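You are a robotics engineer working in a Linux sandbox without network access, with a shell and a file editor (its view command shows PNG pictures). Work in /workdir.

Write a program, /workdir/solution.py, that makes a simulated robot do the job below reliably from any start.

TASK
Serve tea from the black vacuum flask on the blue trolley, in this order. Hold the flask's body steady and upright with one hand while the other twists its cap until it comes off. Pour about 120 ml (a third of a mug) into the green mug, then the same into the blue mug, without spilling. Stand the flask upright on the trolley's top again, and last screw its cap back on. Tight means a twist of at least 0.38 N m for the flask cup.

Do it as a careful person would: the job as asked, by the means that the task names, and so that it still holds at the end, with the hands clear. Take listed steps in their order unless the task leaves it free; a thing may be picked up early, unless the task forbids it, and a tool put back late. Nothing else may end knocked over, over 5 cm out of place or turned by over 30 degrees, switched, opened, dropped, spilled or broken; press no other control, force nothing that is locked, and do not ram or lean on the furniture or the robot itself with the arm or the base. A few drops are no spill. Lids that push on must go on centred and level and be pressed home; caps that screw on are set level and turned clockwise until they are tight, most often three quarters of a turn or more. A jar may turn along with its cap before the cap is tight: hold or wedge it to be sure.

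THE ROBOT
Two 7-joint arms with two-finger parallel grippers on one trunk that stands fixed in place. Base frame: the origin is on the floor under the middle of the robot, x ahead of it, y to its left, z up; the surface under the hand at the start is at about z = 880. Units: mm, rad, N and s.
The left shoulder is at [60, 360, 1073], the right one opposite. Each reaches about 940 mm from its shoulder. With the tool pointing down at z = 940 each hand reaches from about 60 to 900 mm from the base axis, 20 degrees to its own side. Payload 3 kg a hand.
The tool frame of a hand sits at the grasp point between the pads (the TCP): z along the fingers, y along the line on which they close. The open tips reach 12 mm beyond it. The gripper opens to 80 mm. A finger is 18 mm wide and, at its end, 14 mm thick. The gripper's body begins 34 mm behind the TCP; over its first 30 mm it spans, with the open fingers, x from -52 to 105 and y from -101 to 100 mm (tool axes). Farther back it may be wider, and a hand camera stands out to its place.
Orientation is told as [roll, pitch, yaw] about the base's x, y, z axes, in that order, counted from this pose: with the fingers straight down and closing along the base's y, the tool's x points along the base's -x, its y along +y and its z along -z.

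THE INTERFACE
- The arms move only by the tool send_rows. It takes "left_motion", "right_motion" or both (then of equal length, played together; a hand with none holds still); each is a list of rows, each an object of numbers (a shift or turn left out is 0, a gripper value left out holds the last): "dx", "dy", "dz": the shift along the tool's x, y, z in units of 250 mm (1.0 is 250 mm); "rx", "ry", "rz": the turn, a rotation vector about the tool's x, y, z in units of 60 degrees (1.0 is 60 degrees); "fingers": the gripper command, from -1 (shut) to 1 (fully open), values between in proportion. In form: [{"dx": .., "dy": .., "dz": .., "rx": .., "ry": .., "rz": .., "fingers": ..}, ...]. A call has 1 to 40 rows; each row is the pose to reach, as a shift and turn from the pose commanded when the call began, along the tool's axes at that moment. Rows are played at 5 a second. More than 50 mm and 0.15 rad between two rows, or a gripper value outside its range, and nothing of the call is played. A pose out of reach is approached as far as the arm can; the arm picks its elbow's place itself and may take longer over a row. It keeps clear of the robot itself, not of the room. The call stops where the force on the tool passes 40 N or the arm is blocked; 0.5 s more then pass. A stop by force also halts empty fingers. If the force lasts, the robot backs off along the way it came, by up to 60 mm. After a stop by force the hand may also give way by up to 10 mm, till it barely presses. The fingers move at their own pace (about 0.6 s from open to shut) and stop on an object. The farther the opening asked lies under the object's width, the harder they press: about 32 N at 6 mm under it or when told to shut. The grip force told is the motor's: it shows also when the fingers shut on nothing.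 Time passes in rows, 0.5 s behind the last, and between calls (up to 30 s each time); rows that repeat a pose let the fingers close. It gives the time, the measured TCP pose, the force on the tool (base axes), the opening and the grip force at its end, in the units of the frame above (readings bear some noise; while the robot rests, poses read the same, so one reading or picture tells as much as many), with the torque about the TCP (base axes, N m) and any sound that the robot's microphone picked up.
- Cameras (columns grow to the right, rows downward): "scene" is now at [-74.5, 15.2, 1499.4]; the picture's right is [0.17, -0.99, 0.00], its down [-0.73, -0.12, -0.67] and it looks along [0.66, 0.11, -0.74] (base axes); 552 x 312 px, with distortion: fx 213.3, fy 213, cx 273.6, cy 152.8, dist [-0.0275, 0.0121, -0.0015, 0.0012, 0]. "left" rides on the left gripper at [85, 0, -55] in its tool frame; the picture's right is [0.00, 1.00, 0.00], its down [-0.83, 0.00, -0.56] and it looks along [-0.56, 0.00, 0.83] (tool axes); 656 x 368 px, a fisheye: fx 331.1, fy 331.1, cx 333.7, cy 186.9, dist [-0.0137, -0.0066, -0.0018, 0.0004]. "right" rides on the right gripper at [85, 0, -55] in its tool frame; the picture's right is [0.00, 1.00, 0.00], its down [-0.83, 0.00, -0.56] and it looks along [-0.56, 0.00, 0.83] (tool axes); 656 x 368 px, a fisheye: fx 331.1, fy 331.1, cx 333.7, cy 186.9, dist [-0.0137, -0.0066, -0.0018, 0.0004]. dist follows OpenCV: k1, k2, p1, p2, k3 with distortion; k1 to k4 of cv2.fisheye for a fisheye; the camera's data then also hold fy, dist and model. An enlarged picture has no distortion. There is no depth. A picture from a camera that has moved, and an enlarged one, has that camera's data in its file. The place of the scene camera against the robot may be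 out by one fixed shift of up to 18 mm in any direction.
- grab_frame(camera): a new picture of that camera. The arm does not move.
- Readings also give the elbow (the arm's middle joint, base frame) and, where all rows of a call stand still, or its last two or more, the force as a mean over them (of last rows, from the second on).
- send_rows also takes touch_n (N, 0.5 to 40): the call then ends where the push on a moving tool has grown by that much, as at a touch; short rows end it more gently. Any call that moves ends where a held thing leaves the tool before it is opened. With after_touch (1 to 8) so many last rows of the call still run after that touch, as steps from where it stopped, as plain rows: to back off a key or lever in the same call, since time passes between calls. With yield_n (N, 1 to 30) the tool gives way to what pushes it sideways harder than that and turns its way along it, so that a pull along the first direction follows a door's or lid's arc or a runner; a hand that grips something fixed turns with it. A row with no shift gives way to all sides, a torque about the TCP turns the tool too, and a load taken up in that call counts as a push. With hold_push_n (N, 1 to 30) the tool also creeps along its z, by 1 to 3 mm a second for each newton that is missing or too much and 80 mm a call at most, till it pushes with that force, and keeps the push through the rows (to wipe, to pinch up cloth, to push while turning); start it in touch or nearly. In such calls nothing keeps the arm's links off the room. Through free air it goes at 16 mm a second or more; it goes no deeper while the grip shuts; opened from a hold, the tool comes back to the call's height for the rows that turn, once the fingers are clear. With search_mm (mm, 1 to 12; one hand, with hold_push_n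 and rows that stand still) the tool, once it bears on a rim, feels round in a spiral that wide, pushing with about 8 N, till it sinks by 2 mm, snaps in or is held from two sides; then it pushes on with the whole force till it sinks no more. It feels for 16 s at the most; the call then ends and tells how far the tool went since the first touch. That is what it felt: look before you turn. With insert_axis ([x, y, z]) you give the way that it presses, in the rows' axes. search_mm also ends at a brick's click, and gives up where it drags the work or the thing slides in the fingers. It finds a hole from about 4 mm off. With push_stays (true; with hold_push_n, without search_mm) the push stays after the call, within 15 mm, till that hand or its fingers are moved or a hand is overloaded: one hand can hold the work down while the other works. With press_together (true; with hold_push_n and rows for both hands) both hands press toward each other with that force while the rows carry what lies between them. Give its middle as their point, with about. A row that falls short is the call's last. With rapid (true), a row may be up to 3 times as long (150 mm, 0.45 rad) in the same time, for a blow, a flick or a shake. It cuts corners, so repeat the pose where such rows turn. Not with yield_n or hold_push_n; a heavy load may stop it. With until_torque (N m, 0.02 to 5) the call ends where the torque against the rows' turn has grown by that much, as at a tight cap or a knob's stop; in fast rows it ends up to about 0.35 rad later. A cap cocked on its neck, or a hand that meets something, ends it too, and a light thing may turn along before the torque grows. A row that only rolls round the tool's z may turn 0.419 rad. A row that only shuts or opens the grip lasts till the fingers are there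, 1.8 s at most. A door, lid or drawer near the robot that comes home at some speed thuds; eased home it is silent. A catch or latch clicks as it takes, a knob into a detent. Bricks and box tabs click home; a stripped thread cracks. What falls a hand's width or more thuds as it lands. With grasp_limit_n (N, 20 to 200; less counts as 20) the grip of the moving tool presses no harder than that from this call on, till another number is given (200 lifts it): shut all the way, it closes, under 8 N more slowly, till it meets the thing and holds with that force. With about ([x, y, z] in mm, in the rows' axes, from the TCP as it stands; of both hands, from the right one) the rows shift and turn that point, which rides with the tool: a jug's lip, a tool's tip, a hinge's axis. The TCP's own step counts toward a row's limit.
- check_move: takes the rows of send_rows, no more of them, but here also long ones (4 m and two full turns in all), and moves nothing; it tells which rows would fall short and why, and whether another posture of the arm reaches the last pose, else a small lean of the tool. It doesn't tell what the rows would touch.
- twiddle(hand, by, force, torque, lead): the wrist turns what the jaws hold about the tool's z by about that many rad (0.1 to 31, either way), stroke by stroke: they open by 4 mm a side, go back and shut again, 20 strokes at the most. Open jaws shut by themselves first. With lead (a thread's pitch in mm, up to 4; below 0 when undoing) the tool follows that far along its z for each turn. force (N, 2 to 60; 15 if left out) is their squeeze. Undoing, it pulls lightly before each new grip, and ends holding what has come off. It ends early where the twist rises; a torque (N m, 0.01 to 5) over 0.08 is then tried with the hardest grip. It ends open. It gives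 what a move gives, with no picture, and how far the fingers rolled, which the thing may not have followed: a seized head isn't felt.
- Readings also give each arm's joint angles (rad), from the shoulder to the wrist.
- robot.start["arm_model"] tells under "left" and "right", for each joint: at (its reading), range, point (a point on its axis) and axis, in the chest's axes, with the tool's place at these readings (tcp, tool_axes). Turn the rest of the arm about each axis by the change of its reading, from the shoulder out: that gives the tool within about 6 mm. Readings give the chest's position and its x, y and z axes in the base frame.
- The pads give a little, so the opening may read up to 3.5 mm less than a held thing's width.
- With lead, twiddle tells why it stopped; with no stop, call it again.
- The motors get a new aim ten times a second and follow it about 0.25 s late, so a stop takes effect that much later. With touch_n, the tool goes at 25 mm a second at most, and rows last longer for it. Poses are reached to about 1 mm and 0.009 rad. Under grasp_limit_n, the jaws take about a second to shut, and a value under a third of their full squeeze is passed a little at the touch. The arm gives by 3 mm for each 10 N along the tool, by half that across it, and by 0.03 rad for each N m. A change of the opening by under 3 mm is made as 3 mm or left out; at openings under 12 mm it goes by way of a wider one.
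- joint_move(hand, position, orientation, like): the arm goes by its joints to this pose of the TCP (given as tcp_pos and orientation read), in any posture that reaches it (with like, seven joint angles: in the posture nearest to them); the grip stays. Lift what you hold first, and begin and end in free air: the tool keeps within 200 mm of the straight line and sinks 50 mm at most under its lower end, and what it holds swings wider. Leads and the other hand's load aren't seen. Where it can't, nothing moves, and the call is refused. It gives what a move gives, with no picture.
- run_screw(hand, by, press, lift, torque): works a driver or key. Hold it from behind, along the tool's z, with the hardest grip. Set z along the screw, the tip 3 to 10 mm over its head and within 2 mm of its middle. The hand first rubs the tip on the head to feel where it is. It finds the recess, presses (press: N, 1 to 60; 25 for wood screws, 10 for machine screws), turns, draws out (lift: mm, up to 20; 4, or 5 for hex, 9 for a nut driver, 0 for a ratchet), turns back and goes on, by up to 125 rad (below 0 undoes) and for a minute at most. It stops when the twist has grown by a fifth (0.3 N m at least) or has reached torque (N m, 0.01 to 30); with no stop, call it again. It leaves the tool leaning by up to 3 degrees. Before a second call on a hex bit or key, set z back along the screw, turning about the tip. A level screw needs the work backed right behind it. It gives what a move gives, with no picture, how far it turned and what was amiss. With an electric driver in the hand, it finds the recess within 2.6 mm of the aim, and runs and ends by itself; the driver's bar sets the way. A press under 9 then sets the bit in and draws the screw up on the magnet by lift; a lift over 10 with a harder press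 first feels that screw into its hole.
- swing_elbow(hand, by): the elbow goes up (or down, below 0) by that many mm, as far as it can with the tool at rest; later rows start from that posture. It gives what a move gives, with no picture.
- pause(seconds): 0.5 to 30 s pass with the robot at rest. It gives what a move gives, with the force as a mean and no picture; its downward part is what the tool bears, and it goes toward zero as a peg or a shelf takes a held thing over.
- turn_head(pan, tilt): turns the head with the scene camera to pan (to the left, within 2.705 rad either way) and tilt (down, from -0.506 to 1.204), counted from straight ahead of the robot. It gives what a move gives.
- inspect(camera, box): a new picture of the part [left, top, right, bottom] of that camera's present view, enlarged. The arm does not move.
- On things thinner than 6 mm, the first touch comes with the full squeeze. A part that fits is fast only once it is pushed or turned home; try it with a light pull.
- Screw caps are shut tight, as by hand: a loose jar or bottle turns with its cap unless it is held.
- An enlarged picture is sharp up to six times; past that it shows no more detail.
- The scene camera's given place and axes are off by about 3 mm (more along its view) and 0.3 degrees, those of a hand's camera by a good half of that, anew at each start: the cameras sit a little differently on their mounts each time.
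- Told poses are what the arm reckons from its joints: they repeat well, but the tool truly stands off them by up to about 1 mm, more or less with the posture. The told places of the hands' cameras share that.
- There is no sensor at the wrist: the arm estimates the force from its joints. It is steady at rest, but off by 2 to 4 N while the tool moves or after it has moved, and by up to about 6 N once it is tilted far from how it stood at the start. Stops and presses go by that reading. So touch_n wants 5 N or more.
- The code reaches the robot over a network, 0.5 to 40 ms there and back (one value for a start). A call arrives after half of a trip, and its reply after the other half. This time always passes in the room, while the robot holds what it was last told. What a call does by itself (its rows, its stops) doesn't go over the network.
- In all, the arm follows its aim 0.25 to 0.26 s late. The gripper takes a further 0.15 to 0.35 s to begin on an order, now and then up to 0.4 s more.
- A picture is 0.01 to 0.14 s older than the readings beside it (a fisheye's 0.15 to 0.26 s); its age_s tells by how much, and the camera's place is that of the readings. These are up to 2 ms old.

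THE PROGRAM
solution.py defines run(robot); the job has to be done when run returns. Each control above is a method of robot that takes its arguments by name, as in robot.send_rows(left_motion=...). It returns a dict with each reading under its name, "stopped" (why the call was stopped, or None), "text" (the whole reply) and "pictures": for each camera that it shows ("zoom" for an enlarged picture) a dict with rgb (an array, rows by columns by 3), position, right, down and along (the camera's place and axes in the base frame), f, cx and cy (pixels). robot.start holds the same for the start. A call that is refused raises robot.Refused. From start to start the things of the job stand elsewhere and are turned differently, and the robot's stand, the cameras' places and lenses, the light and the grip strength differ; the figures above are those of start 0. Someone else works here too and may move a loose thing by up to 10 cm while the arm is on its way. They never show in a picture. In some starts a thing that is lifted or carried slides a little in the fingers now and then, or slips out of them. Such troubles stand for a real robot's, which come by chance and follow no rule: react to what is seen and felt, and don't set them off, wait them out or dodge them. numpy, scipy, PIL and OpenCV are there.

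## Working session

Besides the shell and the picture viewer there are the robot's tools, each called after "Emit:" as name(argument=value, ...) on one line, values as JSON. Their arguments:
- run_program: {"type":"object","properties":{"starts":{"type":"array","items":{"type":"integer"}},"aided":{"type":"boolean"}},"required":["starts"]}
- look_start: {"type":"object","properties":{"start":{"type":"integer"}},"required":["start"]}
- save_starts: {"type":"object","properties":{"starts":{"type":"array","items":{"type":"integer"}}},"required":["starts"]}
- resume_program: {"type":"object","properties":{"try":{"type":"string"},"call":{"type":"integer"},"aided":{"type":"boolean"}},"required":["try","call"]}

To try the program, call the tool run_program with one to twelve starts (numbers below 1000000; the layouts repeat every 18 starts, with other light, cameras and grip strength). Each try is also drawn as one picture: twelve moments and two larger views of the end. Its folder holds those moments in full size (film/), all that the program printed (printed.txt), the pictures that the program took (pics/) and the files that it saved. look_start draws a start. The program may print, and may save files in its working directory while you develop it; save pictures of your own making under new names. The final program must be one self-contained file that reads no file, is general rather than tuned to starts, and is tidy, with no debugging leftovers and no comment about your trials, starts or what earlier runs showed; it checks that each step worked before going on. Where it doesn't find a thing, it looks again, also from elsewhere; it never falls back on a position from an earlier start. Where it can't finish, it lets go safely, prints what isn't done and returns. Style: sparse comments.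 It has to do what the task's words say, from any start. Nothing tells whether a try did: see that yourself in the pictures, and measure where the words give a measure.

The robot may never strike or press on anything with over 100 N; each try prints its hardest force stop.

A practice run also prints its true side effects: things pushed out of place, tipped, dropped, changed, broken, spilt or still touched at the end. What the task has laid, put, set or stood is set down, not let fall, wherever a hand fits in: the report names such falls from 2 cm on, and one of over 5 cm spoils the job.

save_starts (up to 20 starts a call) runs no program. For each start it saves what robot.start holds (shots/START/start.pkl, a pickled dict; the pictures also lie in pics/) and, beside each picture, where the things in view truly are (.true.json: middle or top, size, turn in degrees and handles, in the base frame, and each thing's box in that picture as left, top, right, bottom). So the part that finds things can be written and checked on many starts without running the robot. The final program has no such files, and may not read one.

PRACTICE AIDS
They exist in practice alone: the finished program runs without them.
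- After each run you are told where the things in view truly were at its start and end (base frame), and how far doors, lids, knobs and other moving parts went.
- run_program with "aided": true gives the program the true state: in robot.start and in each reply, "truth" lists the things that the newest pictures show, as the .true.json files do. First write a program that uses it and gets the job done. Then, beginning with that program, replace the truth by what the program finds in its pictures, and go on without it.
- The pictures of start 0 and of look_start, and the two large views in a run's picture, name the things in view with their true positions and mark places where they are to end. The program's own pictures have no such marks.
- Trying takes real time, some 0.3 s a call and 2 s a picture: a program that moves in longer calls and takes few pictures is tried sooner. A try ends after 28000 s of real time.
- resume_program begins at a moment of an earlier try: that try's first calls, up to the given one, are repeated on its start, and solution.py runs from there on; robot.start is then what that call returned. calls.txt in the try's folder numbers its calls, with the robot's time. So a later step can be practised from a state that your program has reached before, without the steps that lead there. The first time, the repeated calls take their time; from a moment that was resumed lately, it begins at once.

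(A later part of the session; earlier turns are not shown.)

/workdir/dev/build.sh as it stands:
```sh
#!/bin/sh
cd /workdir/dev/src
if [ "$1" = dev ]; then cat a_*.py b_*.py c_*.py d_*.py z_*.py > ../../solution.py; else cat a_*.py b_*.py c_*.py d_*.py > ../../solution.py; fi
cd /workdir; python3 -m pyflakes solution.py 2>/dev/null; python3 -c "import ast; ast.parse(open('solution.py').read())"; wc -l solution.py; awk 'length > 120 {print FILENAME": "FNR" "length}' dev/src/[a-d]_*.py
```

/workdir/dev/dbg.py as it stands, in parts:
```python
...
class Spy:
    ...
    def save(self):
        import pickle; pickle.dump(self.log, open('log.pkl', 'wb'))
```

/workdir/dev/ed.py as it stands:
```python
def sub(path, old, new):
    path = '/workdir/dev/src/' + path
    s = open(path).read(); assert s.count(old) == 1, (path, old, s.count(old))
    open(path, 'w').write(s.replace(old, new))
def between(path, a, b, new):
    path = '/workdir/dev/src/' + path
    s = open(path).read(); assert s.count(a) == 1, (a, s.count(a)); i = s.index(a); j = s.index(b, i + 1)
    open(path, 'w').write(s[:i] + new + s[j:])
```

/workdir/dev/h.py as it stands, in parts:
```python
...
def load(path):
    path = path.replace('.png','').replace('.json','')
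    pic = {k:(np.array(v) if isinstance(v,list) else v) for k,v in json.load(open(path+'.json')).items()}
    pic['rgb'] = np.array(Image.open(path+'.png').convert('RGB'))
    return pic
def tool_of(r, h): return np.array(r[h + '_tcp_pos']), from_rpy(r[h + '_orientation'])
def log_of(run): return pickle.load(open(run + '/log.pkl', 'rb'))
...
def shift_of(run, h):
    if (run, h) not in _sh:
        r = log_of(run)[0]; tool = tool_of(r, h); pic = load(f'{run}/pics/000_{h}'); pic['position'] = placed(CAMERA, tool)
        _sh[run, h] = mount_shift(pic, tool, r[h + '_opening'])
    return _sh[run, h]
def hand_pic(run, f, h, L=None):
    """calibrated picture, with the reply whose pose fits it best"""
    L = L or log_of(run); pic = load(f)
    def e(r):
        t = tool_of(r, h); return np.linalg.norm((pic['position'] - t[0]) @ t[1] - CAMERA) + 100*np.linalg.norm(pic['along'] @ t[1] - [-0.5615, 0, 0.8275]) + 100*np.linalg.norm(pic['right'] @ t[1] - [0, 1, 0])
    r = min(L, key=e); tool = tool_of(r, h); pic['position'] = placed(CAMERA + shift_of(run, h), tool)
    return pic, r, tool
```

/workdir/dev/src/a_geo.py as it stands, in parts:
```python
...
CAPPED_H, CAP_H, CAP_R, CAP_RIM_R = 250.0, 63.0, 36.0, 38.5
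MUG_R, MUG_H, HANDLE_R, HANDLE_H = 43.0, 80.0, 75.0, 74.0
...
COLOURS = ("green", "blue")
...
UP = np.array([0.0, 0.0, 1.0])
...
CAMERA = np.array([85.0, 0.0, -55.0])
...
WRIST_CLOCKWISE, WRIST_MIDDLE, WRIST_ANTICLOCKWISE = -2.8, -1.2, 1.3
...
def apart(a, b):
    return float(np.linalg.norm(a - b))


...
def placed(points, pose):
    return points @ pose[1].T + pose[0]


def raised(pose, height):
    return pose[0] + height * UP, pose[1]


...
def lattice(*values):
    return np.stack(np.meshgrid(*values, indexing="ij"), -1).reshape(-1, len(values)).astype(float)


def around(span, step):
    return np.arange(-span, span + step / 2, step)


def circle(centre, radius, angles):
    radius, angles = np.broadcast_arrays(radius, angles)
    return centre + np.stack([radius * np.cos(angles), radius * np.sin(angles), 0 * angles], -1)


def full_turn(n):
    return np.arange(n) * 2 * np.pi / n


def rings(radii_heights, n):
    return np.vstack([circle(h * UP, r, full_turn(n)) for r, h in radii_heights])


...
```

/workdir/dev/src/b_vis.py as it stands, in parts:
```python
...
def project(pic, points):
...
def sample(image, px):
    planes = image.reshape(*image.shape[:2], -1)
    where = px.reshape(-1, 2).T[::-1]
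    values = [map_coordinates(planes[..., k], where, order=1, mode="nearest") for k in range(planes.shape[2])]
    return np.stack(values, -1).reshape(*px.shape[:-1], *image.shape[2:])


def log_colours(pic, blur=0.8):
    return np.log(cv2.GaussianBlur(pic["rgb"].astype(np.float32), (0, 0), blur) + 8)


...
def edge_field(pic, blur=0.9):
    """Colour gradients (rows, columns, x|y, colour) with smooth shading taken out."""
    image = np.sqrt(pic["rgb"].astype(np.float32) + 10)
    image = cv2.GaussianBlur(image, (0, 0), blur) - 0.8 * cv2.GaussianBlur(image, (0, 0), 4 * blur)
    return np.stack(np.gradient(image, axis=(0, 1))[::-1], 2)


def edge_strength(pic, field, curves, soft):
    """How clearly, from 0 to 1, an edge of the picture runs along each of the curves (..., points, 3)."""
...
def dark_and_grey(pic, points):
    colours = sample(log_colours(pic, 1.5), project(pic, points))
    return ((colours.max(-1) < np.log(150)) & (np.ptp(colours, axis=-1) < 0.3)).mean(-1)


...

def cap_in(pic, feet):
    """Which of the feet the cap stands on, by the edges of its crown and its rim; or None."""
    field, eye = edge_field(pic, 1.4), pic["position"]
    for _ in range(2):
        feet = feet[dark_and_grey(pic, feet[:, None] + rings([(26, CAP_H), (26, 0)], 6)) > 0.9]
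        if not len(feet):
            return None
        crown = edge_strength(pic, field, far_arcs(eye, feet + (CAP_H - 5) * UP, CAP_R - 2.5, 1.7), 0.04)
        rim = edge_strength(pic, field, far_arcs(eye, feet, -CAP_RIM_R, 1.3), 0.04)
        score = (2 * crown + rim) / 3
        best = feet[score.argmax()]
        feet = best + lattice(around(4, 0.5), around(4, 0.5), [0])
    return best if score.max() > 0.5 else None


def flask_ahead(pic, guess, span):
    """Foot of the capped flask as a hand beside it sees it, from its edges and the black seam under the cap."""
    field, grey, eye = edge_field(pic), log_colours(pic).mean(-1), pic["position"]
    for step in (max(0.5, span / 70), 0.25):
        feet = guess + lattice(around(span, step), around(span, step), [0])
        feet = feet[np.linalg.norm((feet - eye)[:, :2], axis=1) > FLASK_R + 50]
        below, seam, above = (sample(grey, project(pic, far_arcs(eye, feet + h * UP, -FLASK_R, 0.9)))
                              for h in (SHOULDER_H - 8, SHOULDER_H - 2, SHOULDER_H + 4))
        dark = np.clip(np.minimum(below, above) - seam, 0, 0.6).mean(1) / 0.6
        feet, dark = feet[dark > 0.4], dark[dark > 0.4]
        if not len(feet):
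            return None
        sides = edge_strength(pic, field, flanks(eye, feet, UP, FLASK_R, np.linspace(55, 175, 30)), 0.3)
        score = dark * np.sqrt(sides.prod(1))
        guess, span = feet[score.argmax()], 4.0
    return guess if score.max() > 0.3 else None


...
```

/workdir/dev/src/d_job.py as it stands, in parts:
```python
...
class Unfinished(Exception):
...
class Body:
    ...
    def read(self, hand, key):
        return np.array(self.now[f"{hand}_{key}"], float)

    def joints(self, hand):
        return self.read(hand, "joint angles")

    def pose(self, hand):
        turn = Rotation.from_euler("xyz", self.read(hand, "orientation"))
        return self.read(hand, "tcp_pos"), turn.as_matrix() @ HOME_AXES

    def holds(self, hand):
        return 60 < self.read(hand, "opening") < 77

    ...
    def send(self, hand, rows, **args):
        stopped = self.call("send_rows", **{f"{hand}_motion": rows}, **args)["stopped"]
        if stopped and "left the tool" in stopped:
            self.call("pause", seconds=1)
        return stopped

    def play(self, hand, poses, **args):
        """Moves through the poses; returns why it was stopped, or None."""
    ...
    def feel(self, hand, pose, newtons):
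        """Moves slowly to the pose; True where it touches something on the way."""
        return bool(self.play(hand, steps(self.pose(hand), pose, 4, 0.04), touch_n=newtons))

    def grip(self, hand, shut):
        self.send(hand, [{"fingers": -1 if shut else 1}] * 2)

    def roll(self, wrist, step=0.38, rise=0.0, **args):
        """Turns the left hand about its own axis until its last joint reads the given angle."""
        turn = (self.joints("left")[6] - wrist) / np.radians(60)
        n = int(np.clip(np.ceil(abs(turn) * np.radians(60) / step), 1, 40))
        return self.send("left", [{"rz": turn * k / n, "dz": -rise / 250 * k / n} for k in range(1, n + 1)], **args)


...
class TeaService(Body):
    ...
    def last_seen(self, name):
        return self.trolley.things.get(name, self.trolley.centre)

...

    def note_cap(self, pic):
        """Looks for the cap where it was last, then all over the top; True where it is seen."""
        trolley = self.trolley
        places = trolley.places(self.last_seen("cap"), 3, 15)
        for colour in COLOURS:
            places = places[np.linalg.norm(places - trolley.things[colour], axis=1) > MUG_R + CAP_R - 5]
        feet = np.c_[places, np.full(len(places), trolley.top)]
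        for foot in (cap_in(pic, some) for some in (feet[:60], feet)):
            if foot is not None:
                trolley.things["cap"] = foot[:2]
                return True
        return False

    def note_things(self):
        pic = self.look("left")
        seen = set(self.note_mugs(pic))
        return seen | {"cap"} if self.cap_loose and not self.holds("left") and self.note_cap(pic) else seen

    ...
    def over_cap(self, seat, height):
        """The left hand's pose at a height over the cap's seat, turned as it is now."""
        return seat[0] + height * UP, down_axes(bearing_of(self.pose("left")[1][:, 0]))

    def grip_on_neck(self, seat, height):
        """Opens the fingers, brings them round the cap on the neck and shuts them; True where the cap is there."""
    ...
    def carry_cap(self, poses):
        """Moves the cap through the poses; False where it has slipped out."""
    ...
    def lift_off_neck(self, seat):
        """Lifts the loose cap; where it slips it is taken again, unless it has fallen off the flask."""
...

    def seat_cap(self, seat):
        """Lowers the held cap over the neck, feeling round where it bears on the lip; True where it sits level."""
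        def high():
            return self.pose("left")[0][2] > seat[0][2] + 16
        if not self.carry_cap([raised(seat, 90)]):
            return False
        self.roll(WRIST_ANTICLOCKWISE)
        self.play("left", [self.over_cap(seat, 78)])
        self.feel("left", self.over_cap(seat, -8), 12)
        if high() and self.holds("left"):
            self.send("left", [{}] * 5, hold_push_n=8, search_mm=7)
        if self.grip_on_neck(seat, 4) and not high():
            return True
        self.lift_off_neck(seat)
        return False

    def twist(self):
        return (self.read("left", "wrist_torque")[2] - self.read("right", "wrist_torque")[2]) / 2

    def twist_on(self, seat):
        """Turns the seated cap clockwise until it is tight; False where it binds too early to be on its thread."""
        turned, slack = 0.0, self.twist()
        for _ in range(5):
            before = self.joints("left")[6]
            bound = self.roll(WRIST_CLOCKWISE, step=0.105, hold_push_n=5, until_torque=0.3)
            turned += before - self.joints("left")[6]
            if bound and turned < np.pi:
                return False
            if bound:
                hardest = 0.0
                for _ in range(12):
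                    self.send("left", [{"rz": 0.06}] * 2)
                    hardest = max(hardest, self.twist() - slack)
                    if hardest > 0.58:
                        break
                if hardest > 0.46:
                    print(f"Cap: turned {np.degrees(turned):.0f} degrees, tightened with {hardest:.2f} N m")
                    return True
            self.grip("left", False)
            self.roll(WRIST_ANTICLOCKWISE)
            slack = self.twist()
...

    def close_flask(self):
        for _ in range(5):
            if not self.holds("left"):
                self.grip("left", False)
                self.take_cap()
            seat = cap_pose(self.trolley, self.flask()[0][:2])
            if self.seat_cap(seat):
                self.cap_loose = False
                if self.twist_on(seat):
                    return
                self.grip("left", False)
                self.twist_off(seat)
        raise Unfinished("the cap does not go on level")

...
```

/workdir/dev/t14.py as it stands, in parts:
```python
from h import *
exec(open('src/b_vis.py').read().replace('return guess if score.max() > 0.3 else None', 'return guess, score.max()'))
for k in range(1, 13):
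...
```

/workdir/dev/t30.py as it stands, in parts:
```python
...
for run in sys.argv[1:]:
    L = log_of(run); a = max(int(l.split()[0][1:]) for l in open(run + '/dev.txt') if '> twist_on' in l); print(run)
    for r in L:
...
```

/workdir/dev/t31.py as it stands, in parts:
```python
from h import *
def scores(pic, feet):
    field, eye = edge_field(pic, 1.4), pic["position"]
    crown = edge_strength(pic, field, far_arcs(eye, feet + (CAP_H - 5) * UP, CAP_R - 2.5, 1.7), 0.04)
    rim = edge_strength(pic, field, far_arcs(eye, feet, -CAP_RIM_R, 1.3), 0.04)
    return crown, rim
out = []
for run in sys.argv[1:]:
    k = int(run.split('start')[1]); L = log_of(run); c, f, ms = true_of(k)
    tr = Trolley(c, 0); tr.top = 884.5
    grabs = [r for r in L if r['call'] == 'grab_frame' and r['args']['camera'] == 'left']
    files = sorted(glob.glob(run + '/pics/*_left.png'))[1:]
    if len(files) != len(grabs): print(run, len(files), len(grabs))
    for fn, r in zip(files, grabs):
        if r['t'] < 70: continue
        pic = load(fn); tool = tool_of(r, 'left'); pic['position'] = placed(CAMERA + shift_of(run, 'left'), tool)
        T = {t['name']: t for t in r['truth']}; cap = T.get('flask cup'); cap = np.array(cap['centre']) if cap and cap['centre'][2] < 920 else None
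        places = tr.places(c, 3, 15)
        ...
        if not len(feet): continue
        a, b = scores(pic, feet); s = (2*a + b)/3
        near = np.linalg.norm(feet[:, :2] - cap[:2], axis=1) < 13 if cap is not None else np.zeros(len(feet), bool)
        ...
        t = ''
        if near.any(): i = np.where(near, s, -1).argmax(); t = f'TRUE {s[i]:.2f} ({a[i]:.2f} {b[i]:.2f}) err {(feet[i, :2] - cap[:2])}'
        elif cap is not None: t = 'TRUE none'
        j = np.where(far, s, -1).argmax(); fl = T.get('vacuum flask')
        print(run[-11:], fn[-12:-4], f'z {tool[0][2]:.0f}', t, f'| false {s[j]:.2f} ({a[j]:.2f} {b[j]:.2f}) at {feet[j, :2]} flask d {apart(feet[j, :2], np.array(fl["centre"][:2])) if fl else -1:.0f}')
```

```bash
cd /workdir/dev; python3 - <<'EOF'
from h import *
L = log_of('../runs/019_start0'); print([(r['n'], r['call']) for r in L[:12]]); print(json.load(open(sorted(glob.glob('../runs/019_start0/pics/*_left.json'))[3])).keys())
s = open('t31.py').read()
s = s.replace('''    grabs = [r for r in L if r['call'] == 'grab_frame' and r['args']['camera'] == 'left']
''', '').replace('''    if len(files) != len(grabs): print(run, len(files), len(grabs))
    for fn, r in zip(files, grabs):
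        if r['t'] < 70: continue
        pic = load(fn); tool = tool_of(r, 'left'); pic['position'] = placed(CAMERA + shift_of(run, 'left'), tool)
''', '''    capat = [np.array(t['centre']) for r in L for t in r['truth'] if t['name'] == 'flask cup' and t['centre'][2] < 917]
    for fn in files[4:]:
        pic, r, tool = hand_pic(run, fn, 'left', L)
        if r['left_opening'] < 78 and tool[0][2] < 1200: continue
''').replace('''T = {t['name']: t for t in r['truth']}; cap = T.get('flask cup'); cap = np.array(cap['centre']) if cap and cap['centre'][2] < 920 else None''', '''cap = np.median(capat, axis=0) if capat else None''').replace("; fl = T.get('vacuum flask')", "").replace(''' flask d {apart(feet[j, :2], np.array(fl["centre"][:2])) if fl else -1:.0f}''', '')
open('t31.py', 'w').write(s)
EOF
(python3 t31.py ../runs/019_start{0,3,6,8} > /tmp/a.txt & python3 t31.py ../runs/015_start{5,10,13,16} > /tmp/b.txt; wait); cat /tmp/a.txt; awk '{for(i=1;i<=NF;i++) if($i=="false" && $(i+1)>0.42) print}' /tmp/b.txt; wc -l /tmp/b.txt
```

```text
[(0, 'start'), (1, 'turn_head'), (2, 'pause'), (4, 'send_rows'), (5, 'send_rows'), (6, 'pause'), (10, 'pause'), (12, 'pause'), (15, 'joint_move'), (16, 'send_rows'), (17, 'pause'), (19, 'send_rows')]
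dict_keys(['position', 'right', 'down', 'along', 'f', 'cx', 'cy', 'fy', 'dist', 'model', 'age_s'])
/019_start0 077_left z 1342 TRUE 0.77 (0.78 0.75) err [ 1. -2.] | false 0.67 (0.59 0.83) at [ 417. -211.]
/019_start0 087_left z 1342 TRUE 0.82 (0.83 0.80) err [-2.  1.] | false 0.62 (0.84 0.19) at [ 396. -220.]
/019_start0 099_left z 1220 TRUE 0.86 (0.88 0.81) err [ 1. -2.] | false 0.97 (0.96 0.98) at [549. -82.]
/019_start0 184_left z 1344 TRUE 0.77 (0.74 0.83) err [-2. -2.] | false 0.64 (0.86 0.20) at [ 393. -226.]
/019_start0 199_left z 1344 TRUE 0.78 (0.81 0.71) err [-2.  1.] | false 0.74 (0.91 0.40) at [ 459. -178.]
/019_start0 210_left z 1221 TRUE 0.60 (0.55 0.70) err [-2.  1.] | false 0.84 (0.93 0.68) at [ 630. -109.]
/019_start0 269_left z 1341 TRUE 0.80 (0.82 0.75) err [1. 1.] | false 0.67 (0.87 0.27) at [ 444. -172.]
/019_start0 278_left z 1341 TRUE 0.81 (0.81 0.80) err [ 1. -2.] | false 0.60 (0.78 0.23) at [ 870. -154.]
/019_start0 293_left z 1037 TRUE 0.59 (0.76 0.23) err [1. 1.] | false 0.61 (0.83 0.18) at [387.  59.]
/019_start3 077_left z 1342 TRUE 0.78 (0.85 0.66) err [1. 2.] | false 0.59 (0.73 0.30) at [867. -89.]
/019_start3 092_left z 1342 TRUE 0.73 (0.76 0.66) err [1. 2.] | false 0.65 (0.59 0.78) at [ 393. -149.]
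/019_start3 104_left z 1218 TRUE 0.84 (0.83 0.86) err [ 1. -1.] | false 0.95 (0.94 0.98) at [534. -53.]
/019_start3 176_left z 1343 TRUE 0.77 (0.82 0.67) err [1. 2.] | false 0.69 (0.65 0.78) at [ 393. -155.]
/019_start3 193_left z 1343 TRUE 0.80 (0.86 0.69) err [1. 2.] | false 0.61 (0.69 0.45) at [ 528. -176.]
/019_start3 205_left z 1218 TRUE 0.59 (0.77 0.22) err [ 1. -1.] | false 0.76 (0.76 0.77) at [684. -86.]
/019_start3 271_left z 1343 TRUE 0.76 (0.83 0.61) err [1. 2.] | false 0.67 (0.64 0.73) at [ 534. -128.]
/019_start3 281_left z 1344 TRUE 0.73 (0.79 0.63) err [1. 2.] | false 0.58 (0.72 0.29) at [867. -95.]
/019_start3 297_left z 1036 TRUE 0.56 (0.61 0.46) err [ 1. -1.] | false 0.56 (0.75 0.17) at [453. -41.]
/019_start6 077_left z 1342 TRUE 0.80 (0.83 0.74) err [0. 3.] | false 0.59 (0.77 0.22) at [ 814. -154.]
/019_start6 081_left z 1296 TRUE 0.00 (0.00 0.00) err [ 6. -9.] | false 0.57 (0.74 0.21) at [ 385. -190.]
/019_start6 093_left z 1342 TRUE 0.80 (0.89 0.62) err [0. 3.] | false 0.60 (0.76 0.26) at [ 814. -154.]
/019_start6 104_left z 1220 TRUE 0.19 (0.28 0.00) err [0. 0.] | false 0.59 (0.74 0.29) at [ 793. -160.]
/019_start6 178_left z 1343 TRUE 0.78 (0.88 0.59) err [0. 3.] | false 0.58 (0.70 0.36) at [ 802. -157.]
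/019_start6 187_left z 1343 TRUE 0.78 (0.88 0.58) err [0. 3.] | false 0.57 (0.75 0.22) at [ 817. -154.]
/019_start6 198_left z 1219 TRUE 0.00 (0.00 0.00) err [ -3. -12.] | false 0.56 (0.68 0.33) at [ 400. -166.]
/019_start6 271_left z 1343 TRUE 0.78 (0.87 0.60) err [0. 3.] | false 0.58 (0.71 0.32) at [ 388. -160.]
/019_start6 277_left z 1342 TRUE 0.79 (0.83 0.71) err [-3.  3.] | false 0.58 (0.77 0.21) at [ 814. -151.]
/019_start6 292_left z 1038 TRUE 0.61 (0.69 0.44) err [-3.  0.] | false 0.65 (0.82 0.30) at [712.  50.]
/019_start8 077_left z 1342 TRUE 0.85 (0.85 0.84) err [-1. -2.] | false 0.60 (0.78 0.23) at [ 814. -157.]
/019_start8 085_left z 1342 TRUE 0.84 (0.85 0.84) err [-1.  1.] | false 0.60 (0.49 0.82) at [ 412. -199.]
/019_start8 097_left z 1219 TRUE 0.86 (0.84 0.89) err [-1. -2.] | false 0.93 (0.95 0.89) at [ 523. -226.]
/019_start8 167_left z 1344 TRUE 0.87 (0.88 0.84) err [-1.  1.] | false 0.59 (0.46 0.87) at [ 412. -202.]
/019_start8 177_left z 1343 TRUE 0.82 (0.81 0.83) err [-1.  1.] | false 0.57 (0.71 0.29) at [ 811. -145.]
/019_start8 188_left z 1319 TRUE 0.90 (0.91 0.87) err [-1.  4.] | false 0.80 (0.85 0.68) at [334. -31.]
/019_start8 261_left z 1343 TRUE 0.82 (0.84 0.78) err [2. 1.] | false 0.63 (0.78 0.33) at [ 814. -145.]
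/019_start8 270_left z 1343 TRUE 0.84 (0.86 0.81) err [-1.  1.] | false 0.62 (0.86 0.13) at [ 364. -151.]
/019_start8 286_left z 1037 TRUE 0.51 (0.48 0.55) err [-1.  1.] | false 0.58 (0.80 0.16) at [571.  89.]
/015_start5 066_left z 1343  | false 0.63 (0.81 0.27) at [ 861. -151.]
/015_start5 070_left z 1302  | false 0.52 (0.62 0.32) at [861. -73.]
/015_start5 084_left z 1343  | false 0.63 (0.81 0.28) at [ 867. -151.]
/015_start5 096_left z 1224  | false 0.65 (0.58 0.79) at [ 813. -103.]
/015_start5 195_left z 1343  | false 0.64 (0.53 0.86) at [408. -73.]
/015_start5 198_left z 1301  | false 0.59 (0.73 0.30) at [864. -82.]
/015_start5 217_left z 1343  | false 0.65 (0.81 0.32) at [ 876. -154.]
/015_start5 228_left z 1275  | false 0.78 (0.81 0.71) at [ 696. -133.]
/015_start5 271_left z 1343  | false 0.65 (0.81 0.32) at [ 867. -151.]
/015_start5 274_left z 1300  | false 0.62 (0.54 0.80) at [ 486. -211.]
/015_start5 288_left z 1343  | false 0.65 (0.78 0.39) at [ 870. -151.]
015_start10 045_left z 1343  | false 0.56 (0.74 0.21) at [ 373. -201.]
015_start10 087_left z 1343  | false 0.62 (0.85 0.16) at [ 820. -204.]
015_start10 101_left z 1343  | false 0.64 (0.87 0.17) at [ 826. -204.]
015_start10 113_left z 1224  | false 0.69 (0.77 0.52) at [ 793. -174.]
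015_start10 188_left z 1343  | false 0.66 (0.87 0.25) at [ 826. -204.]
015_start10 199_left z 1343  | false 0.67 (0.87 0.26) at [ 385. -192.]
015_start10 210_left z 1224  | false 0.65 (0.80 0.36) at [ 517. -186.]
015_start10 267_left z 1343  | false 0.64 (0.82 0.27) at [ 379. -180.]
015_start10 275_left z 1343  | false 0.63 (0.87 0.16) at [ 826. -204.]
015_start13 068_left z 1342  | false 0.64 (0.84 0.24) at [ 817. -104.]
015_start13 084_left z 1342  | false 0.65 (0.85 0.26) at [ 817. -104.]
015_start13 096_left z 1225  | false 0.58 (0.71 0.34) at [751.   7.]
015_start13 168_left z 1342  | false 0.67 (0.83 0.33) at [ 805. -104.]
015_start13 192_left z 1342  | false 0.74 (0.69 0.86) at [ 868. -152.]
015_start13 203_left z 1276  | false 0.62 (0.78 0.31) at [778. -68.]
015_start13 261_left z 1343  | false 0.71 (0.65 0.83) at [ 868. -152.]
015_start13 277_left z 1343  | false 0.65 (0.85 0.23) at [ 817. -104.]
015_start16 045_left z 1343  | false 0.59 (0.76 0.23) at [ 323. -207.]
015_start16 088_left z 1344  | false 0.65 (0.80 0.36) at [ 761. -207.]
015_start16 104_left z 1344  | false 0.67 (0.70 0.60) at [ 314. -267.]
015_start16 116_left z 1226  | false 0.59 (0.68 0.42) at [698. -60.]
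015_start16 195_left z 1343  | false 0.60 (0.75 0.30) at [ 773. -207.]
015_start16 215_left z 1343  | false 0.66 (0.82 0.33) at [ 761. -207.]
015_start16 226_left z 1226  | false 0.64 (0.77 0.38) at [ 386. -120.]
015_start16 294_left z 1343  | false 0.64 (0.86 0.20) at [ 764. -207.]
015_start16 309_left z 1343  | false 0.64 (0.77 0.38) at [ 332. -222.]
37 /tmp/b.txt
```

```bash
cd /workdir/dev; cat > t32.py <<'EOF'
from h import *
tiles = []
for k, ns in ((0, ('077', '199', '293')), (3, ('077', '193', '297')), (6, ('077', '187', '292')), (8, ('077', '177', '286'))):
    run = f'../runs/019_start{k}'; L = log_of(run)
    cap = np.median([np.array(t['centre']) for r in L for t in r['truth'] if t['name'] == 'flask cup' and t['centre'][2] < 917], axis=0)
    for n in ns:
        pic, r, tool = hand_pic(run, f'{run}/pics/{n}_left', 'left', L)
        im = Image.fromarray(np.clip(pic['rgb'].astype(float)*2.2, 0, 255).astype(np.uint8)); tiles.append(im)
W = Image.new('RGB', (656*3, 368*4))
for i, t in enumerate(tiles): W.paste(t, (656*(i % 3), 368*(i//3)))
W.save('o.png')
EOF
python3 t32.py
```

```text
(no output)
```

View /workdir/dev/o.png

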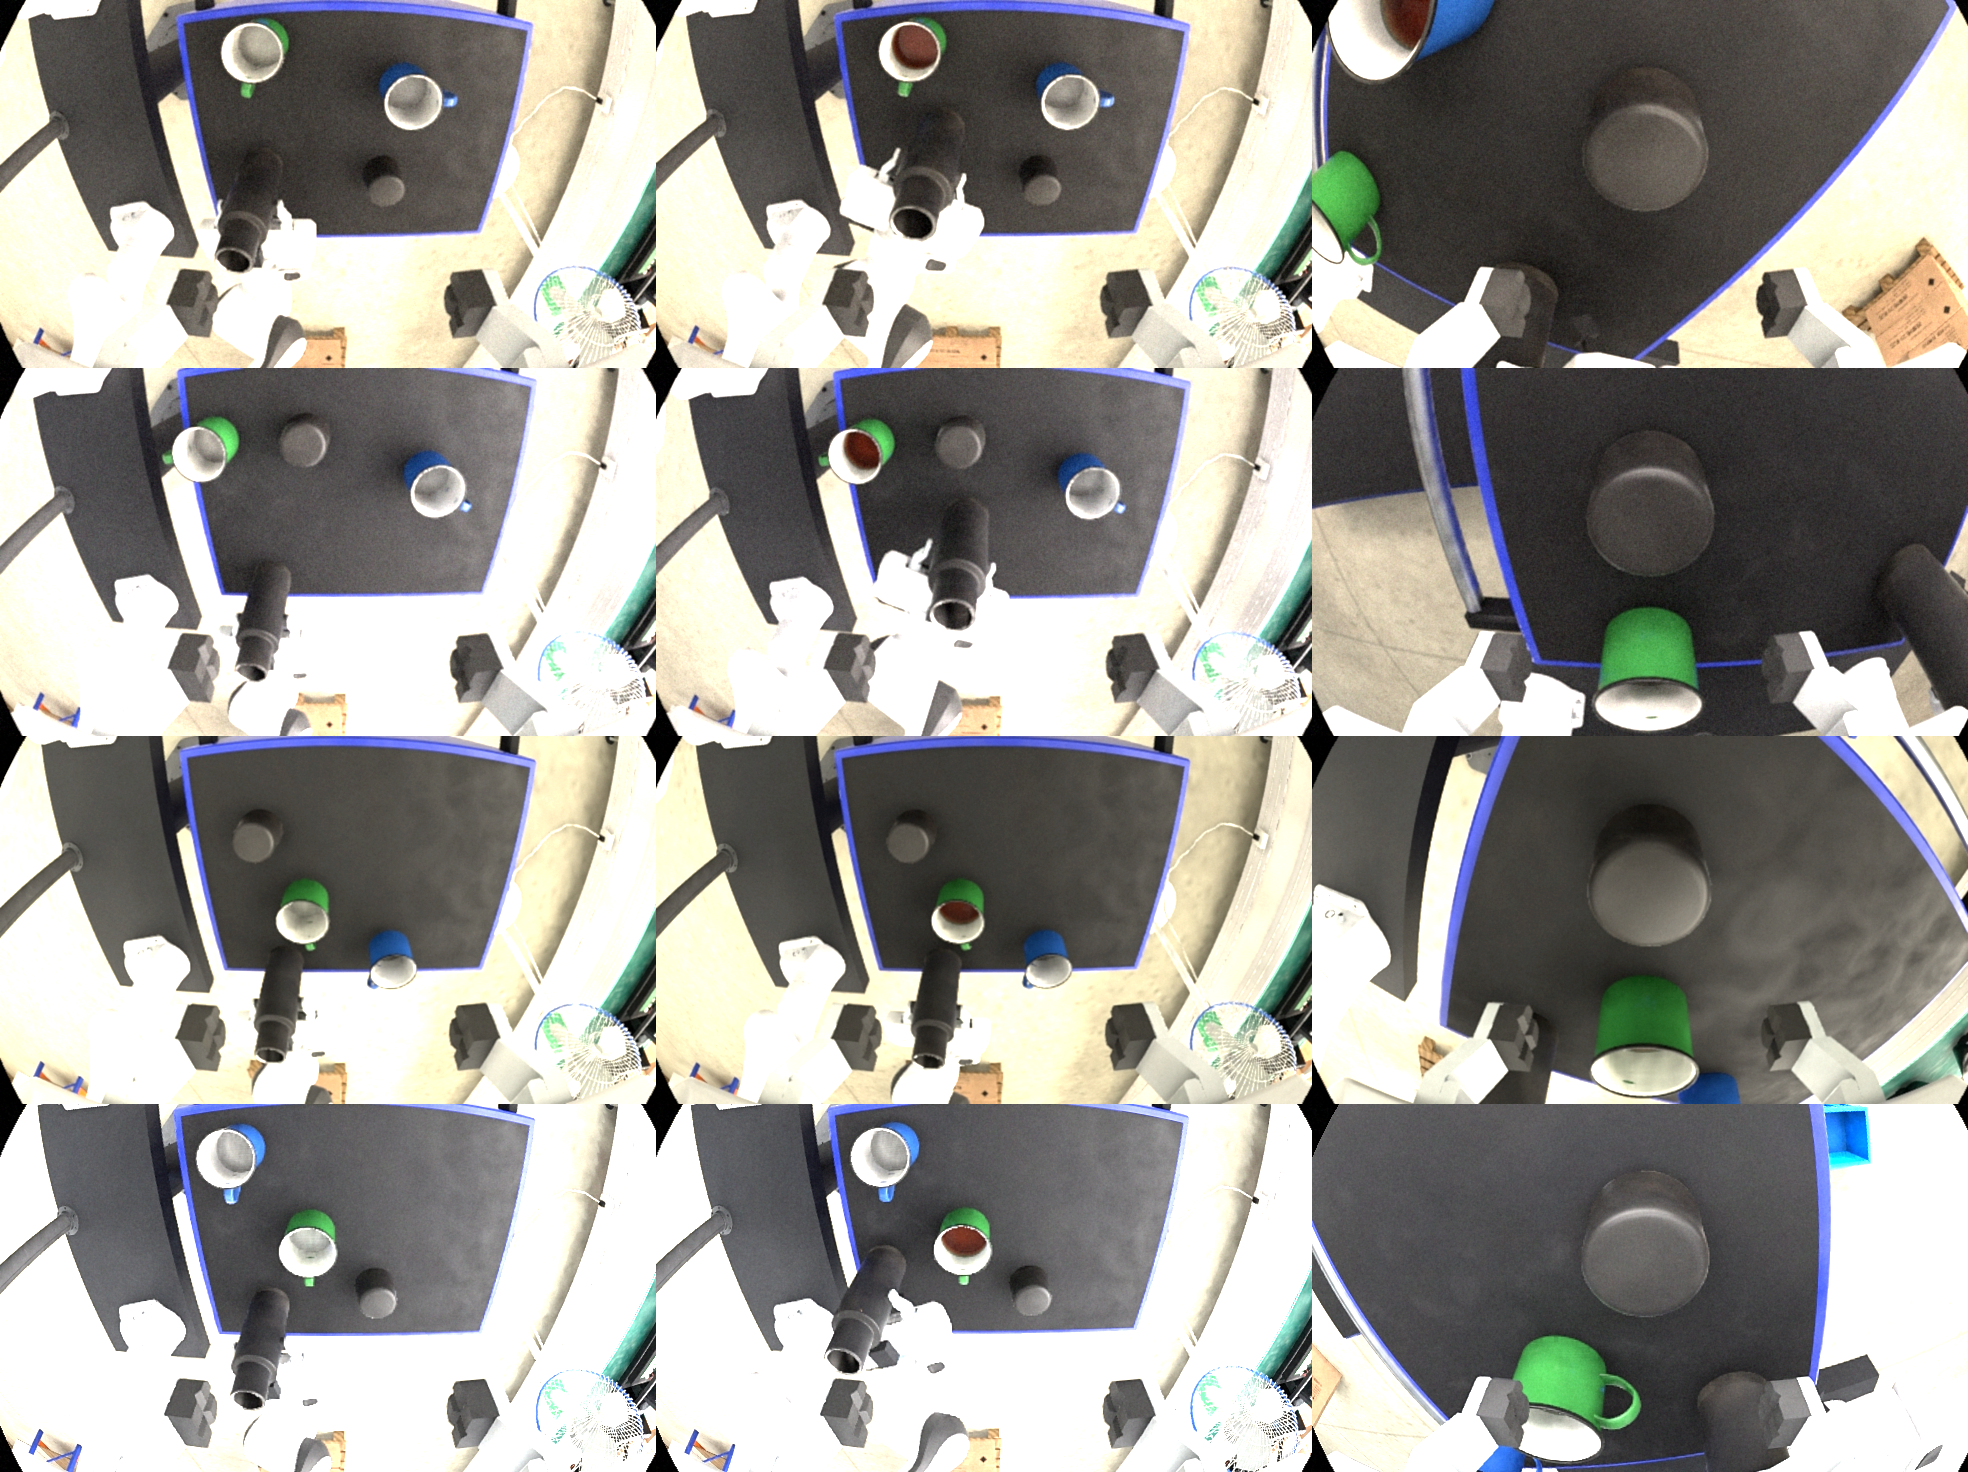

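```bash
cd /workdir/dev; python3 - <<'EOF'
s = open('t31.py').read()
a = s.index('def scores'); b = s.index('out = []')
s = s[:a] + '''def scores(pic, feet):
    grey = log_colours(pic, 1.2).mean(-1)
    inner, outer = (sample(grey, project(pic, circle(feet[:, None] + h * UP, r, full_turn(32)))) for r, h in ((29, 62), (38.5, 57)))
    lighter = np.clip((inner - outer) / 0.1, -1, 1).mean(1)
    arcs = circle(feet[:, None, None] + (CAP_H - 4) * UP, CAP_R - 2.5, full_turn(48).reshape(4, 12))
    edge = edge_strength(pic, edge_field(pic, 1.4), arcs, 0.04)
    return lighter, edge.mean(1), edge.min(1)
''' + s[b:]
s = s.replace("a, b = scores(pic, feet); s = (2*a + b)/3", "a, b, e = scores(pic, feet); s = a*(b + e)/2").replace("{b[i]:.2f})", "{b[i]:.2f} {e[i]:.2f})").replace("{b[j]:.2f})", "{b[j]:.2f} {e[j]:.2f})")
s = s.replace("if r['left_opening'] < 78 and tool[0][2] < 1200: continue", "if r['left_opening'] < 78 and tool[0][2] < 1200 or 1200 < tool[0][2] < 1330: continue")
open('t31.py', 'w').write(s)
EOF
(python3 t31.py ../runs/019_start{0,3,6,8} > /tmp/a.txt & python3 t31.py ../runs/015_start{5,10,13,16} > /tmp/b.txt; wait); cat /tmp/a.txt; cat /tmp/b.txt
```

```text
/019_start0 077_left z 1342 TRUE 0.77 (1.00 0.84 0.70) err [1. 1.] | false 0.17 (0.53 0.48 0.15) at [ 492. -142.]
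/019_start0 087_left z 1342 TRUE 0.71 (1.00 0.80 0.63) err [-2.  1.] | false 0.27 (0.66 0.45 0.37) at [915. -34.]
/019_start0 184_left z 1344 TRUE 0.75 (1.00 0.83 0.67) err [1. 1.] | false 0.28 (0.63 0.57 0.32) at [441. -94.]
/019_start0 199_left z 1344 TRUE 0.82 (1.00 0.86 0.79) err [1. 1.] | false 0.22 (0.70 0.42 0.21) at [534. -52.]
/019_start0 269_left z 1341 TRUE 0.77 (1.00 0.83 0.71) err [1. 1.] | false 0.19 (0.49 0.45 0.32) at [435.  -7.]
/019_start0 278_left z 1341 TRUE 0.84 (1.00 0.87 0.81) err [1. 1.] | false 0.14 (0.39 0.41 0.32) at [396. -94.]
/019_start0 293_left z 1037 TRUE 0.56 (0.98 0.63 0.52) err [ 1. -2.] | false 0.20 (0.57 0.41 0.30) at [525. -43.]
/019_start3 077_left z 1342 TRUE 0.76 (1.00 0.82 0.69) err [1. 2.] | false 0.13 (0.51 0.38 0.13) at [ 501. -101.]
/019_start3 092_left z 1342 TRUE 0.69 (1.00 0.77 0.61) err [1. 2.] | false 0.31 (0.58 0.65 0.42) at [ 417. -107.]
/019_start3 176_left z 1343 TRUE 0.73 (1.00 0.74 0.72) err [1. 5.] | false 0.26 (0.50 0.60 0.42) at [432. -35.]
/019_start3 193_left z 1343 TRUE 0.77 (1.00 0.79 0.75) err [1. 5.] | false 0.16 (0.62 0.34 0.16) at [588. -62.]
/019_start3 271_left z 1343 TRUE 0.73 (1.00 0.78 0.68) err [1. 5.] | false 0.18 (0.46 0.41 0.39) at [570. -41.]
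/019_start3 281_left z 1344 TRUE 0.67 (0.98 0.71 0.65) err [1. 5.] | false 0.12 (0.43 0.31 0.25) at [507. -95.]
/019_start3 297_left z 1036 TRUE 0.50 (1.00 0.59 0.42) err [ 4. -1.] | false 0.14 (0.63 0.26 0.19) at [519. -62.]
/019_start6 077_left z 1342 TRUE 0.77 (1.00 0.81 0.73) err [0. 0.] | false 0.20 (0.57 0.40 0.31) at [ 394. -193.]
/019_start6 093_left z 1342 TRUE 0.82 (1.00 0.85 0.79) err [0. 0.] | false 0.22 (0.55 0.53 0.28) at [ 436. -226.]
/019_start6 178_left z 1343 TRUE 0.81 (1.00 0.84 0.77) err [0. 0.] | false 0.19 (0.51 0.42 0.34) at [865. -52.]
/019_start6 187_left z 1343 TRUE 0.84 (1.00 0.85 0.82) err [0. 0.] | false 0.23 (0.59 0.44 0.33) at [865. -49.]
/019_start6 271_left z 1343 TRUE 0.80 (1.00 0.82 0.78) err [3. 3.] | false 0.23 (0.57 0.46 0.34) at [865. -28.]
/019_start6 277_left z 1342 TRUE 0.80 (1.00 0.86 0.75) err [0. 3.] | false 0.29 (0.65 0.47 0.41) at [865. -34.]
/019_start6 292_left z 1038 TRUE 0.55 (1.00 0.57 0.52) err [0. 0.] | false 0.26 (0.58 0.54 0.37) at [721.  53.]
/019_start8 077_left z 1342 TRUE 0.83 (1.00 0.86 0.81) err [2. 1.] | false 0.15 (0.46 0.35 0.32) at [ 454. -136.]
/019_start8 085_left z 1342 TRUE 0.83 (1.00 0.89 0.78) err [-1.  1.] | false 0.10 (0.55 0.23 0.13) at [ 454. -178.]
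/019_start8 167_left z 1344 TRUE 0.83 (1.00 0.86 0.80) err [2. 1.] | false 0.10 (0.40 0.34 0.17) at [ 439. -211.]
/019_start8 177_left z 1343 TRUE 0.75 (1.00 0.83 0.67) err [-1.  1.] | false 0.24 (0.47 0.60 0.44) at [ 397. -121.]
/019_start8 261_left z 1343 TRUE 0.79 (0.99 0.84 0.74) err [2. 1.] | false 0.23 (0.60 0.39 0.36) at [385. -52.]
/019_start8 270_left z 1343 TRUE 0.81 (1.00 0.86 0.78) err [2. 1.] | false 0.09 (0.25 0.42 0.31) at [ 454. -145.]
/019_start8 286_left z 1037 TRUE 0.47 (0.93 0.55 0.44) err [-1.  1.] | false 0.26 (0.59 0.48 0.40) at [610. 128.]
/015_start5 066_left z 1343  | false 0.19 (0.52 0.43 0.30) at [ 387. -226.]
/015_start5 084_left z 1343  | false 0.25 (0.42 0.63 0.56) at [ 441. -148.]
/015_start5 195_left z 1343  | false 0.22 (0.37 0.62 0.58) at [ 435. -139.]
/015_start5 217_left z 1343  | false 0.25 (0.70 0.41 0.31) at [ 879. -217.]
/015_start5 271_left z 1343  | false 0.17 (0.59 0.39 0.17) at [ 885. -220.]
/015_start5 288_left z 1343  | false 0.23 (0.69 0.38 0.29) at [ 876. -211.]
015_start10 045_left z 1343  | false 0.14 (0.48 0.39 0.20) at [ 418. -237.]
015_start10 087_left z 1343  | false 0.23 (0.63 0.46 0.25) at [ 376. -270.]
015_start10 101_left z 1343  | false 0.35 (0.75 0.50 0.43) at [424. -66.]
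015_start10 188_left z 1343  | false 0.31 (0.71 0.48 0.39) at [424. -66.]
015_start10 199_left z 1343  | false 0.21 (0.63 0.45 0.21) at [ 391. -246.]
015_start10 267_left z 1343  | false 0.20 (0.67 0.41 0.19) at [ 391. -249.]
015_start10 275_left z 1343  | false 0.21 (0.60 0.50 0.21) at [ 373. -276.]
015_start13 068_left z 1342  | false 0.40 (0.82 0.53 0.44) at [ 352. -170.]
015_start13 084_left z 1342  | false 0.39 (0.68 0.60 0.56) at [ 373. -140.]
015_start13 168_left z 1342  | false 0.25 (0.69 0.43 0.30) at [ 820. -164.]
015_start13 192_left z 1342  | false 0.35 (0.79 0.51 0.36) at [ 352. -167.]
015_start13 261_left z 1343  | false 0.38 (0.80 0.53 0.44) at [ 352. -173.]
015_start13 277_left z 1343  | false 0.37 (0.79 0.52 0.42) at [ 352. -173.]
015_start16 045_left z 1343  | false 0.15 (0.39 0.42 0.37) at [ 518. -267.]
015_start16 088_left z 1344  | false 0.09 (0.31 0.37 0.24) at [ 344. -225.]
015_start16 104_left z 1344  | false 0.37 (0.74 0.63 0.37) at [ 329. -276.]
015_start16 195_left z 1343  | false 0.18 (0.62 0.35 0.22) at [ 773. -273.]
015_start16 215_left z 1343  | false 0.16 (0.65 0.36 0.13) at [530. -42.]
015_start16 294_left z 1343  | false 0.26 (0.73 0.45 0.27) at [530. -42.]
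015_start16 309_left z 1343  | false 0.16 (0.47 0.42 0.25) at [317.  69.]
```

```bash
cd /workdir/dev; python3 - <<'EOF'
from ed import *
between('b_vis.py', 'def cap_in', 'def flask_ahead', '''def cap_in(pic, feet):
    """Which of the feet the cap stands on, or None: its crown is a disc a little lighter than the mat."""
    field, grey = edge_field(pic, 1.4), log_colours(pic, 1.2).mean(-1)
    feet = feet[dark_and_grey(pic, feet[:, None] + rings([(26, CAP_H), (26, 0)], 6)) > 0.9]
    for _ in range(2):
        inner, outer = (sample(grey, project(pic, feet[:, None] + rings([ring], 32))) for ring in ((29, 62), (38.5, 57)))
        feet = feet[np.clip((inner - outer) / 0.1, -1, 1).mean(1) > 0.87]
        if not len(feet):
            return None
        quarters = circle(feet[:, None, None] + (CAP_H - 4) * UP, CAP_R - 2.5, full_turn(48).reshape(4, 12))
        edges = edge_strength(pic, field, quarters, 0.04)
        score = (edges.mean(1) + edges.min(1)) / 2
        best = feet[score.argmax()]
        feet = best + lattice(around(4, 0.5), around(4, 0.5), [0])
    return best if score.max() > 0.42 else None


''')
EOF
cat > t33.py <<'EOF'
from h import *
src = open('src/b_vis.py').read(); src = src[src.index('def cap_in'):src.index('def flask_ahead')]
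cases = []
for k, ns in ((0, ('077', '199', '293')), (3, ('077', '193', '297')), (6, ('077', '187', '292')), (8, ('077', '177', '286'))):
    run = f'../runs/019_start{k}'; L = log_of(run)
    cap = np.median([np.array(t['centre']) for r in L for t in r['truth'] if t['name'] == 'flask cup' and t['centre'][2] < 917], axis=0)
    top = float([l for l in open(run + '/dev.txt') if l.startswith('top')][0].split()[1])
    for n in ns: cases.append((hand_pic(run, f'{run}/pics/{n}_left', 'left', L)[0], np.r_[cap[:2], top]))
for dh, dr in ((4, 2.5), (2, 3.5), (5, 1.5), (6, 1), (3, 2), (7, 2), (1, 2)):
    exec(src.replace('(CAP_H - 4)', f'(CAP_H - {dh})').replace('CAP_R - 2.5', f'CAP_R - {dr}'))
    e = [cap_in(p, c + lattice(around(9, 3), around(9, 3), [0])) for p, c in cases]
    e = [np.full(2, np.nan) if v is None else (v - c)[:2] for v, (p, c) in zip(e, cases)]
    print(dh, dr, 'look', np.array([e[i] for i in range(12) if i % 3 < 2]).ravel(), 'hover', np.array(e[2::3]).ravel())
EOF
python3 t33.py
```

```text
4 2.5 look [1.  1.5 1.  1.5 3.  0.5 0.  4.5 2.  1.  1.5 1.5 1.  1.  1.  1.5] hover [ 2.  -1.   1.5  0.   2.   1.   0.5 -1. ]
2 3.5 look [1.  3.  0.  3.  2.  0.5 0.5 2.5 3.  2.  2.  2.5 0.5 1.  0.5 2. ] hover [ 2.  -0.5  2.5  0.   1.   3.   1.5 -1.5]
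5 1.5 look [0.5 0.5 1.  1.  0.5 3.  0.5 4.  1.5 1.5 0.  0.5 1.  0.5 1.  1.5] hover [ 1.5 -2.   3.5  0.   1.   0.   2.  -1. ]
6 1 look [ 0.5  0.  -1.5  1.   0.5  3.   1.   2.5  1.5  1.5  0.5  1.   1.   0.   0.   0.5] hover [-0.5 -1.   2.5 -1.5  0.5  2.5  1.5 -1. ]
3 2 look [1.  2.5 0.5 2.5 0.  3.5 0.5 4.5 2.  1.5 1.  1.5 1.  2.5 0.5 2.5] hover [ 3.  -1.5  4.5  0.   0.5  0.5  3.5 -1.5]
7 2 look [ 1.5 -0.5  1.5 -0.5 -0.5  2.5  0.   4.   1.   0.   0.   0.   1.5 -1.   1.5 -0.5] hover [ 0.5 -1.5  0.  -0.5  1.5  0.5 -1.  -0.5]
1 2 look [0.  3.5 0.  4.  0.5 4.5 1.  5.  2.5 2.5 1.  2.  0.5 4.  0.5 5. ] hover [ 2.   0.   5.5 -1.   0.   1.5  3.  -3. ]
```

```bash
cd /workdir/dev; python3 - <<'EOF'
from ed import *
sub('b_vis.py', "(CAP_H - 4) * UP, CAP_R - 2.5, full_turn(48)", "(CAP_H - 7) * UP, CAP_R - 2, full_turn(48)")
sub('b_vis.py', '''        inner, outer = (sample(grey, project(pic, feet[:, None] + rings([ring], 32))) for ring in ((29, 62), (38.5, 57)))
''', '''        inner, outer = (sample(grey, project(pic, feet[:, None] + rings([r], 32))) for r in ((29, 62), (38.5, 57)))
''')
between('d_job.py', '    def note_cap', '    def note_things', '''    def note_cap(self, pic):
        """Looks for the cap where it was last, then all over the top; True where it is seen."""
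        trolley = self.trolley
        places = trolley.places(self.last_seen("cap"), 3, 15)
        for colour in COLOURS:
            places = places[np.linalg.norm(places - trolley.things[colour], axis=1) > MUG_R + CAP_R - 5]
        feet = np.c_[places, np.full(len(places), trolley.top)]
        for foot in (cap_in(pic, some) for some in (feet[:60], feet)):
            if foot is not None:
                if apart(foot[:2], trolley.things.get("cap", np.inf)) > 3.5:
                    trolley.things["cap"] = foot[:2]
                return True
        return False

''')
between('d_job.py', '    def seat_cap', '    def close_flask', '''    def seat_cap(self, seat):
        """Lowers the held cap over the neck, feeling round where it bears on the lip; True where it sits level."""
        def on_lip():
            return self.holds("left") and self.pose("left")[0][2] > seat[0][2] + 16
        if not self.carry_cap([raised(seat, 90)]):
            return False
        self.roll(WRIST_ANTICLOCKWISE)
        self.play("left", [self.over_cap(seat, 78)])
        self.feel("left", self.over_cap(seat, -8), 12)
        if on_lip():
            self.send("left", [{}] * 5, hold_push_n=8, search_mm=7)
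        if not on_lip() and self.grip_on_neck(seat, 4) and not on_lip():
            return True
        self.lift_off_neck(seat)
        return False

    def twist(self):
        return (self.read("left", "wrist_torque")[2] - self.read("right", "wrist_torque")[2]) / 2

    def twist_on(self, seat):
        """Turns the seated cap clockwise until it is tight; False where it binds too early to be on its thread."""
        turned, slack = 0.0, self.twist()
        for _ in range(6):
            before, hardest = self.joints("left")[6], 0.0
            if self.roll(WRIST_CLOCKWISE, step=0.105, hold_push_n=5, until_torque=0.3):
                for _ in range(10):
                    self.send("left", [{"rz": 0.06}] * 2)
                    hardest = max(hardest, self.twist() - slack)
                    if hardest > 0.58:
                        break
            turned += before - self.joints("left")[6]
            if hardest > (0.58 if turned < 2 * np.pi else 0.46):
                print(f"Cap: turned {np.degrees(turned):.0f} degrees, up to {hardest:.2f} N m")
                return turned > 1.5 * np.pi
            self.grip("left", False)
            self.roll(WRIST_ANTICLOCKWISE)
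            slack = self.twist()
            if not self.grip_on_neck(seat, 1):
                break
        raise Unfinished("the cap does not get tight")

''')
EOF
./build.sh dev; cat > sum.py <<'EOF'
import sys, re
for run in sys.argv[1:]:
    print('==', run); rel = {}; lines = open(run + '/dev.txt').read().split('\n'); held = None
    for l in lines:
        s = l.strip()
        if re.search(r'cap_in = None|= False|= None| ! |Traceback|Error|MOVED|TEXT|left the tool|blocked|passed|> stand_nearby', s):
            if re.search(r'mouth_shift = None|cap_hangs_low = False', s): continue
            print('  ', s[:190])
        elif 'HELD' in s:
            v = [float(x) for x in re.search(r'\[([^]]*)\]', s).group(1).split()]
            if ('cup' in s and (abs(v[0]) > 2.5 or abs(v[2] - 7) > 3.5)) or ('vacuum' in s and (abs(v[0] - 3) > 5 or abs(v[2] - 5) > 3)): print('  ', s[:150])
EOF
```

```text
1441 solution.py
```

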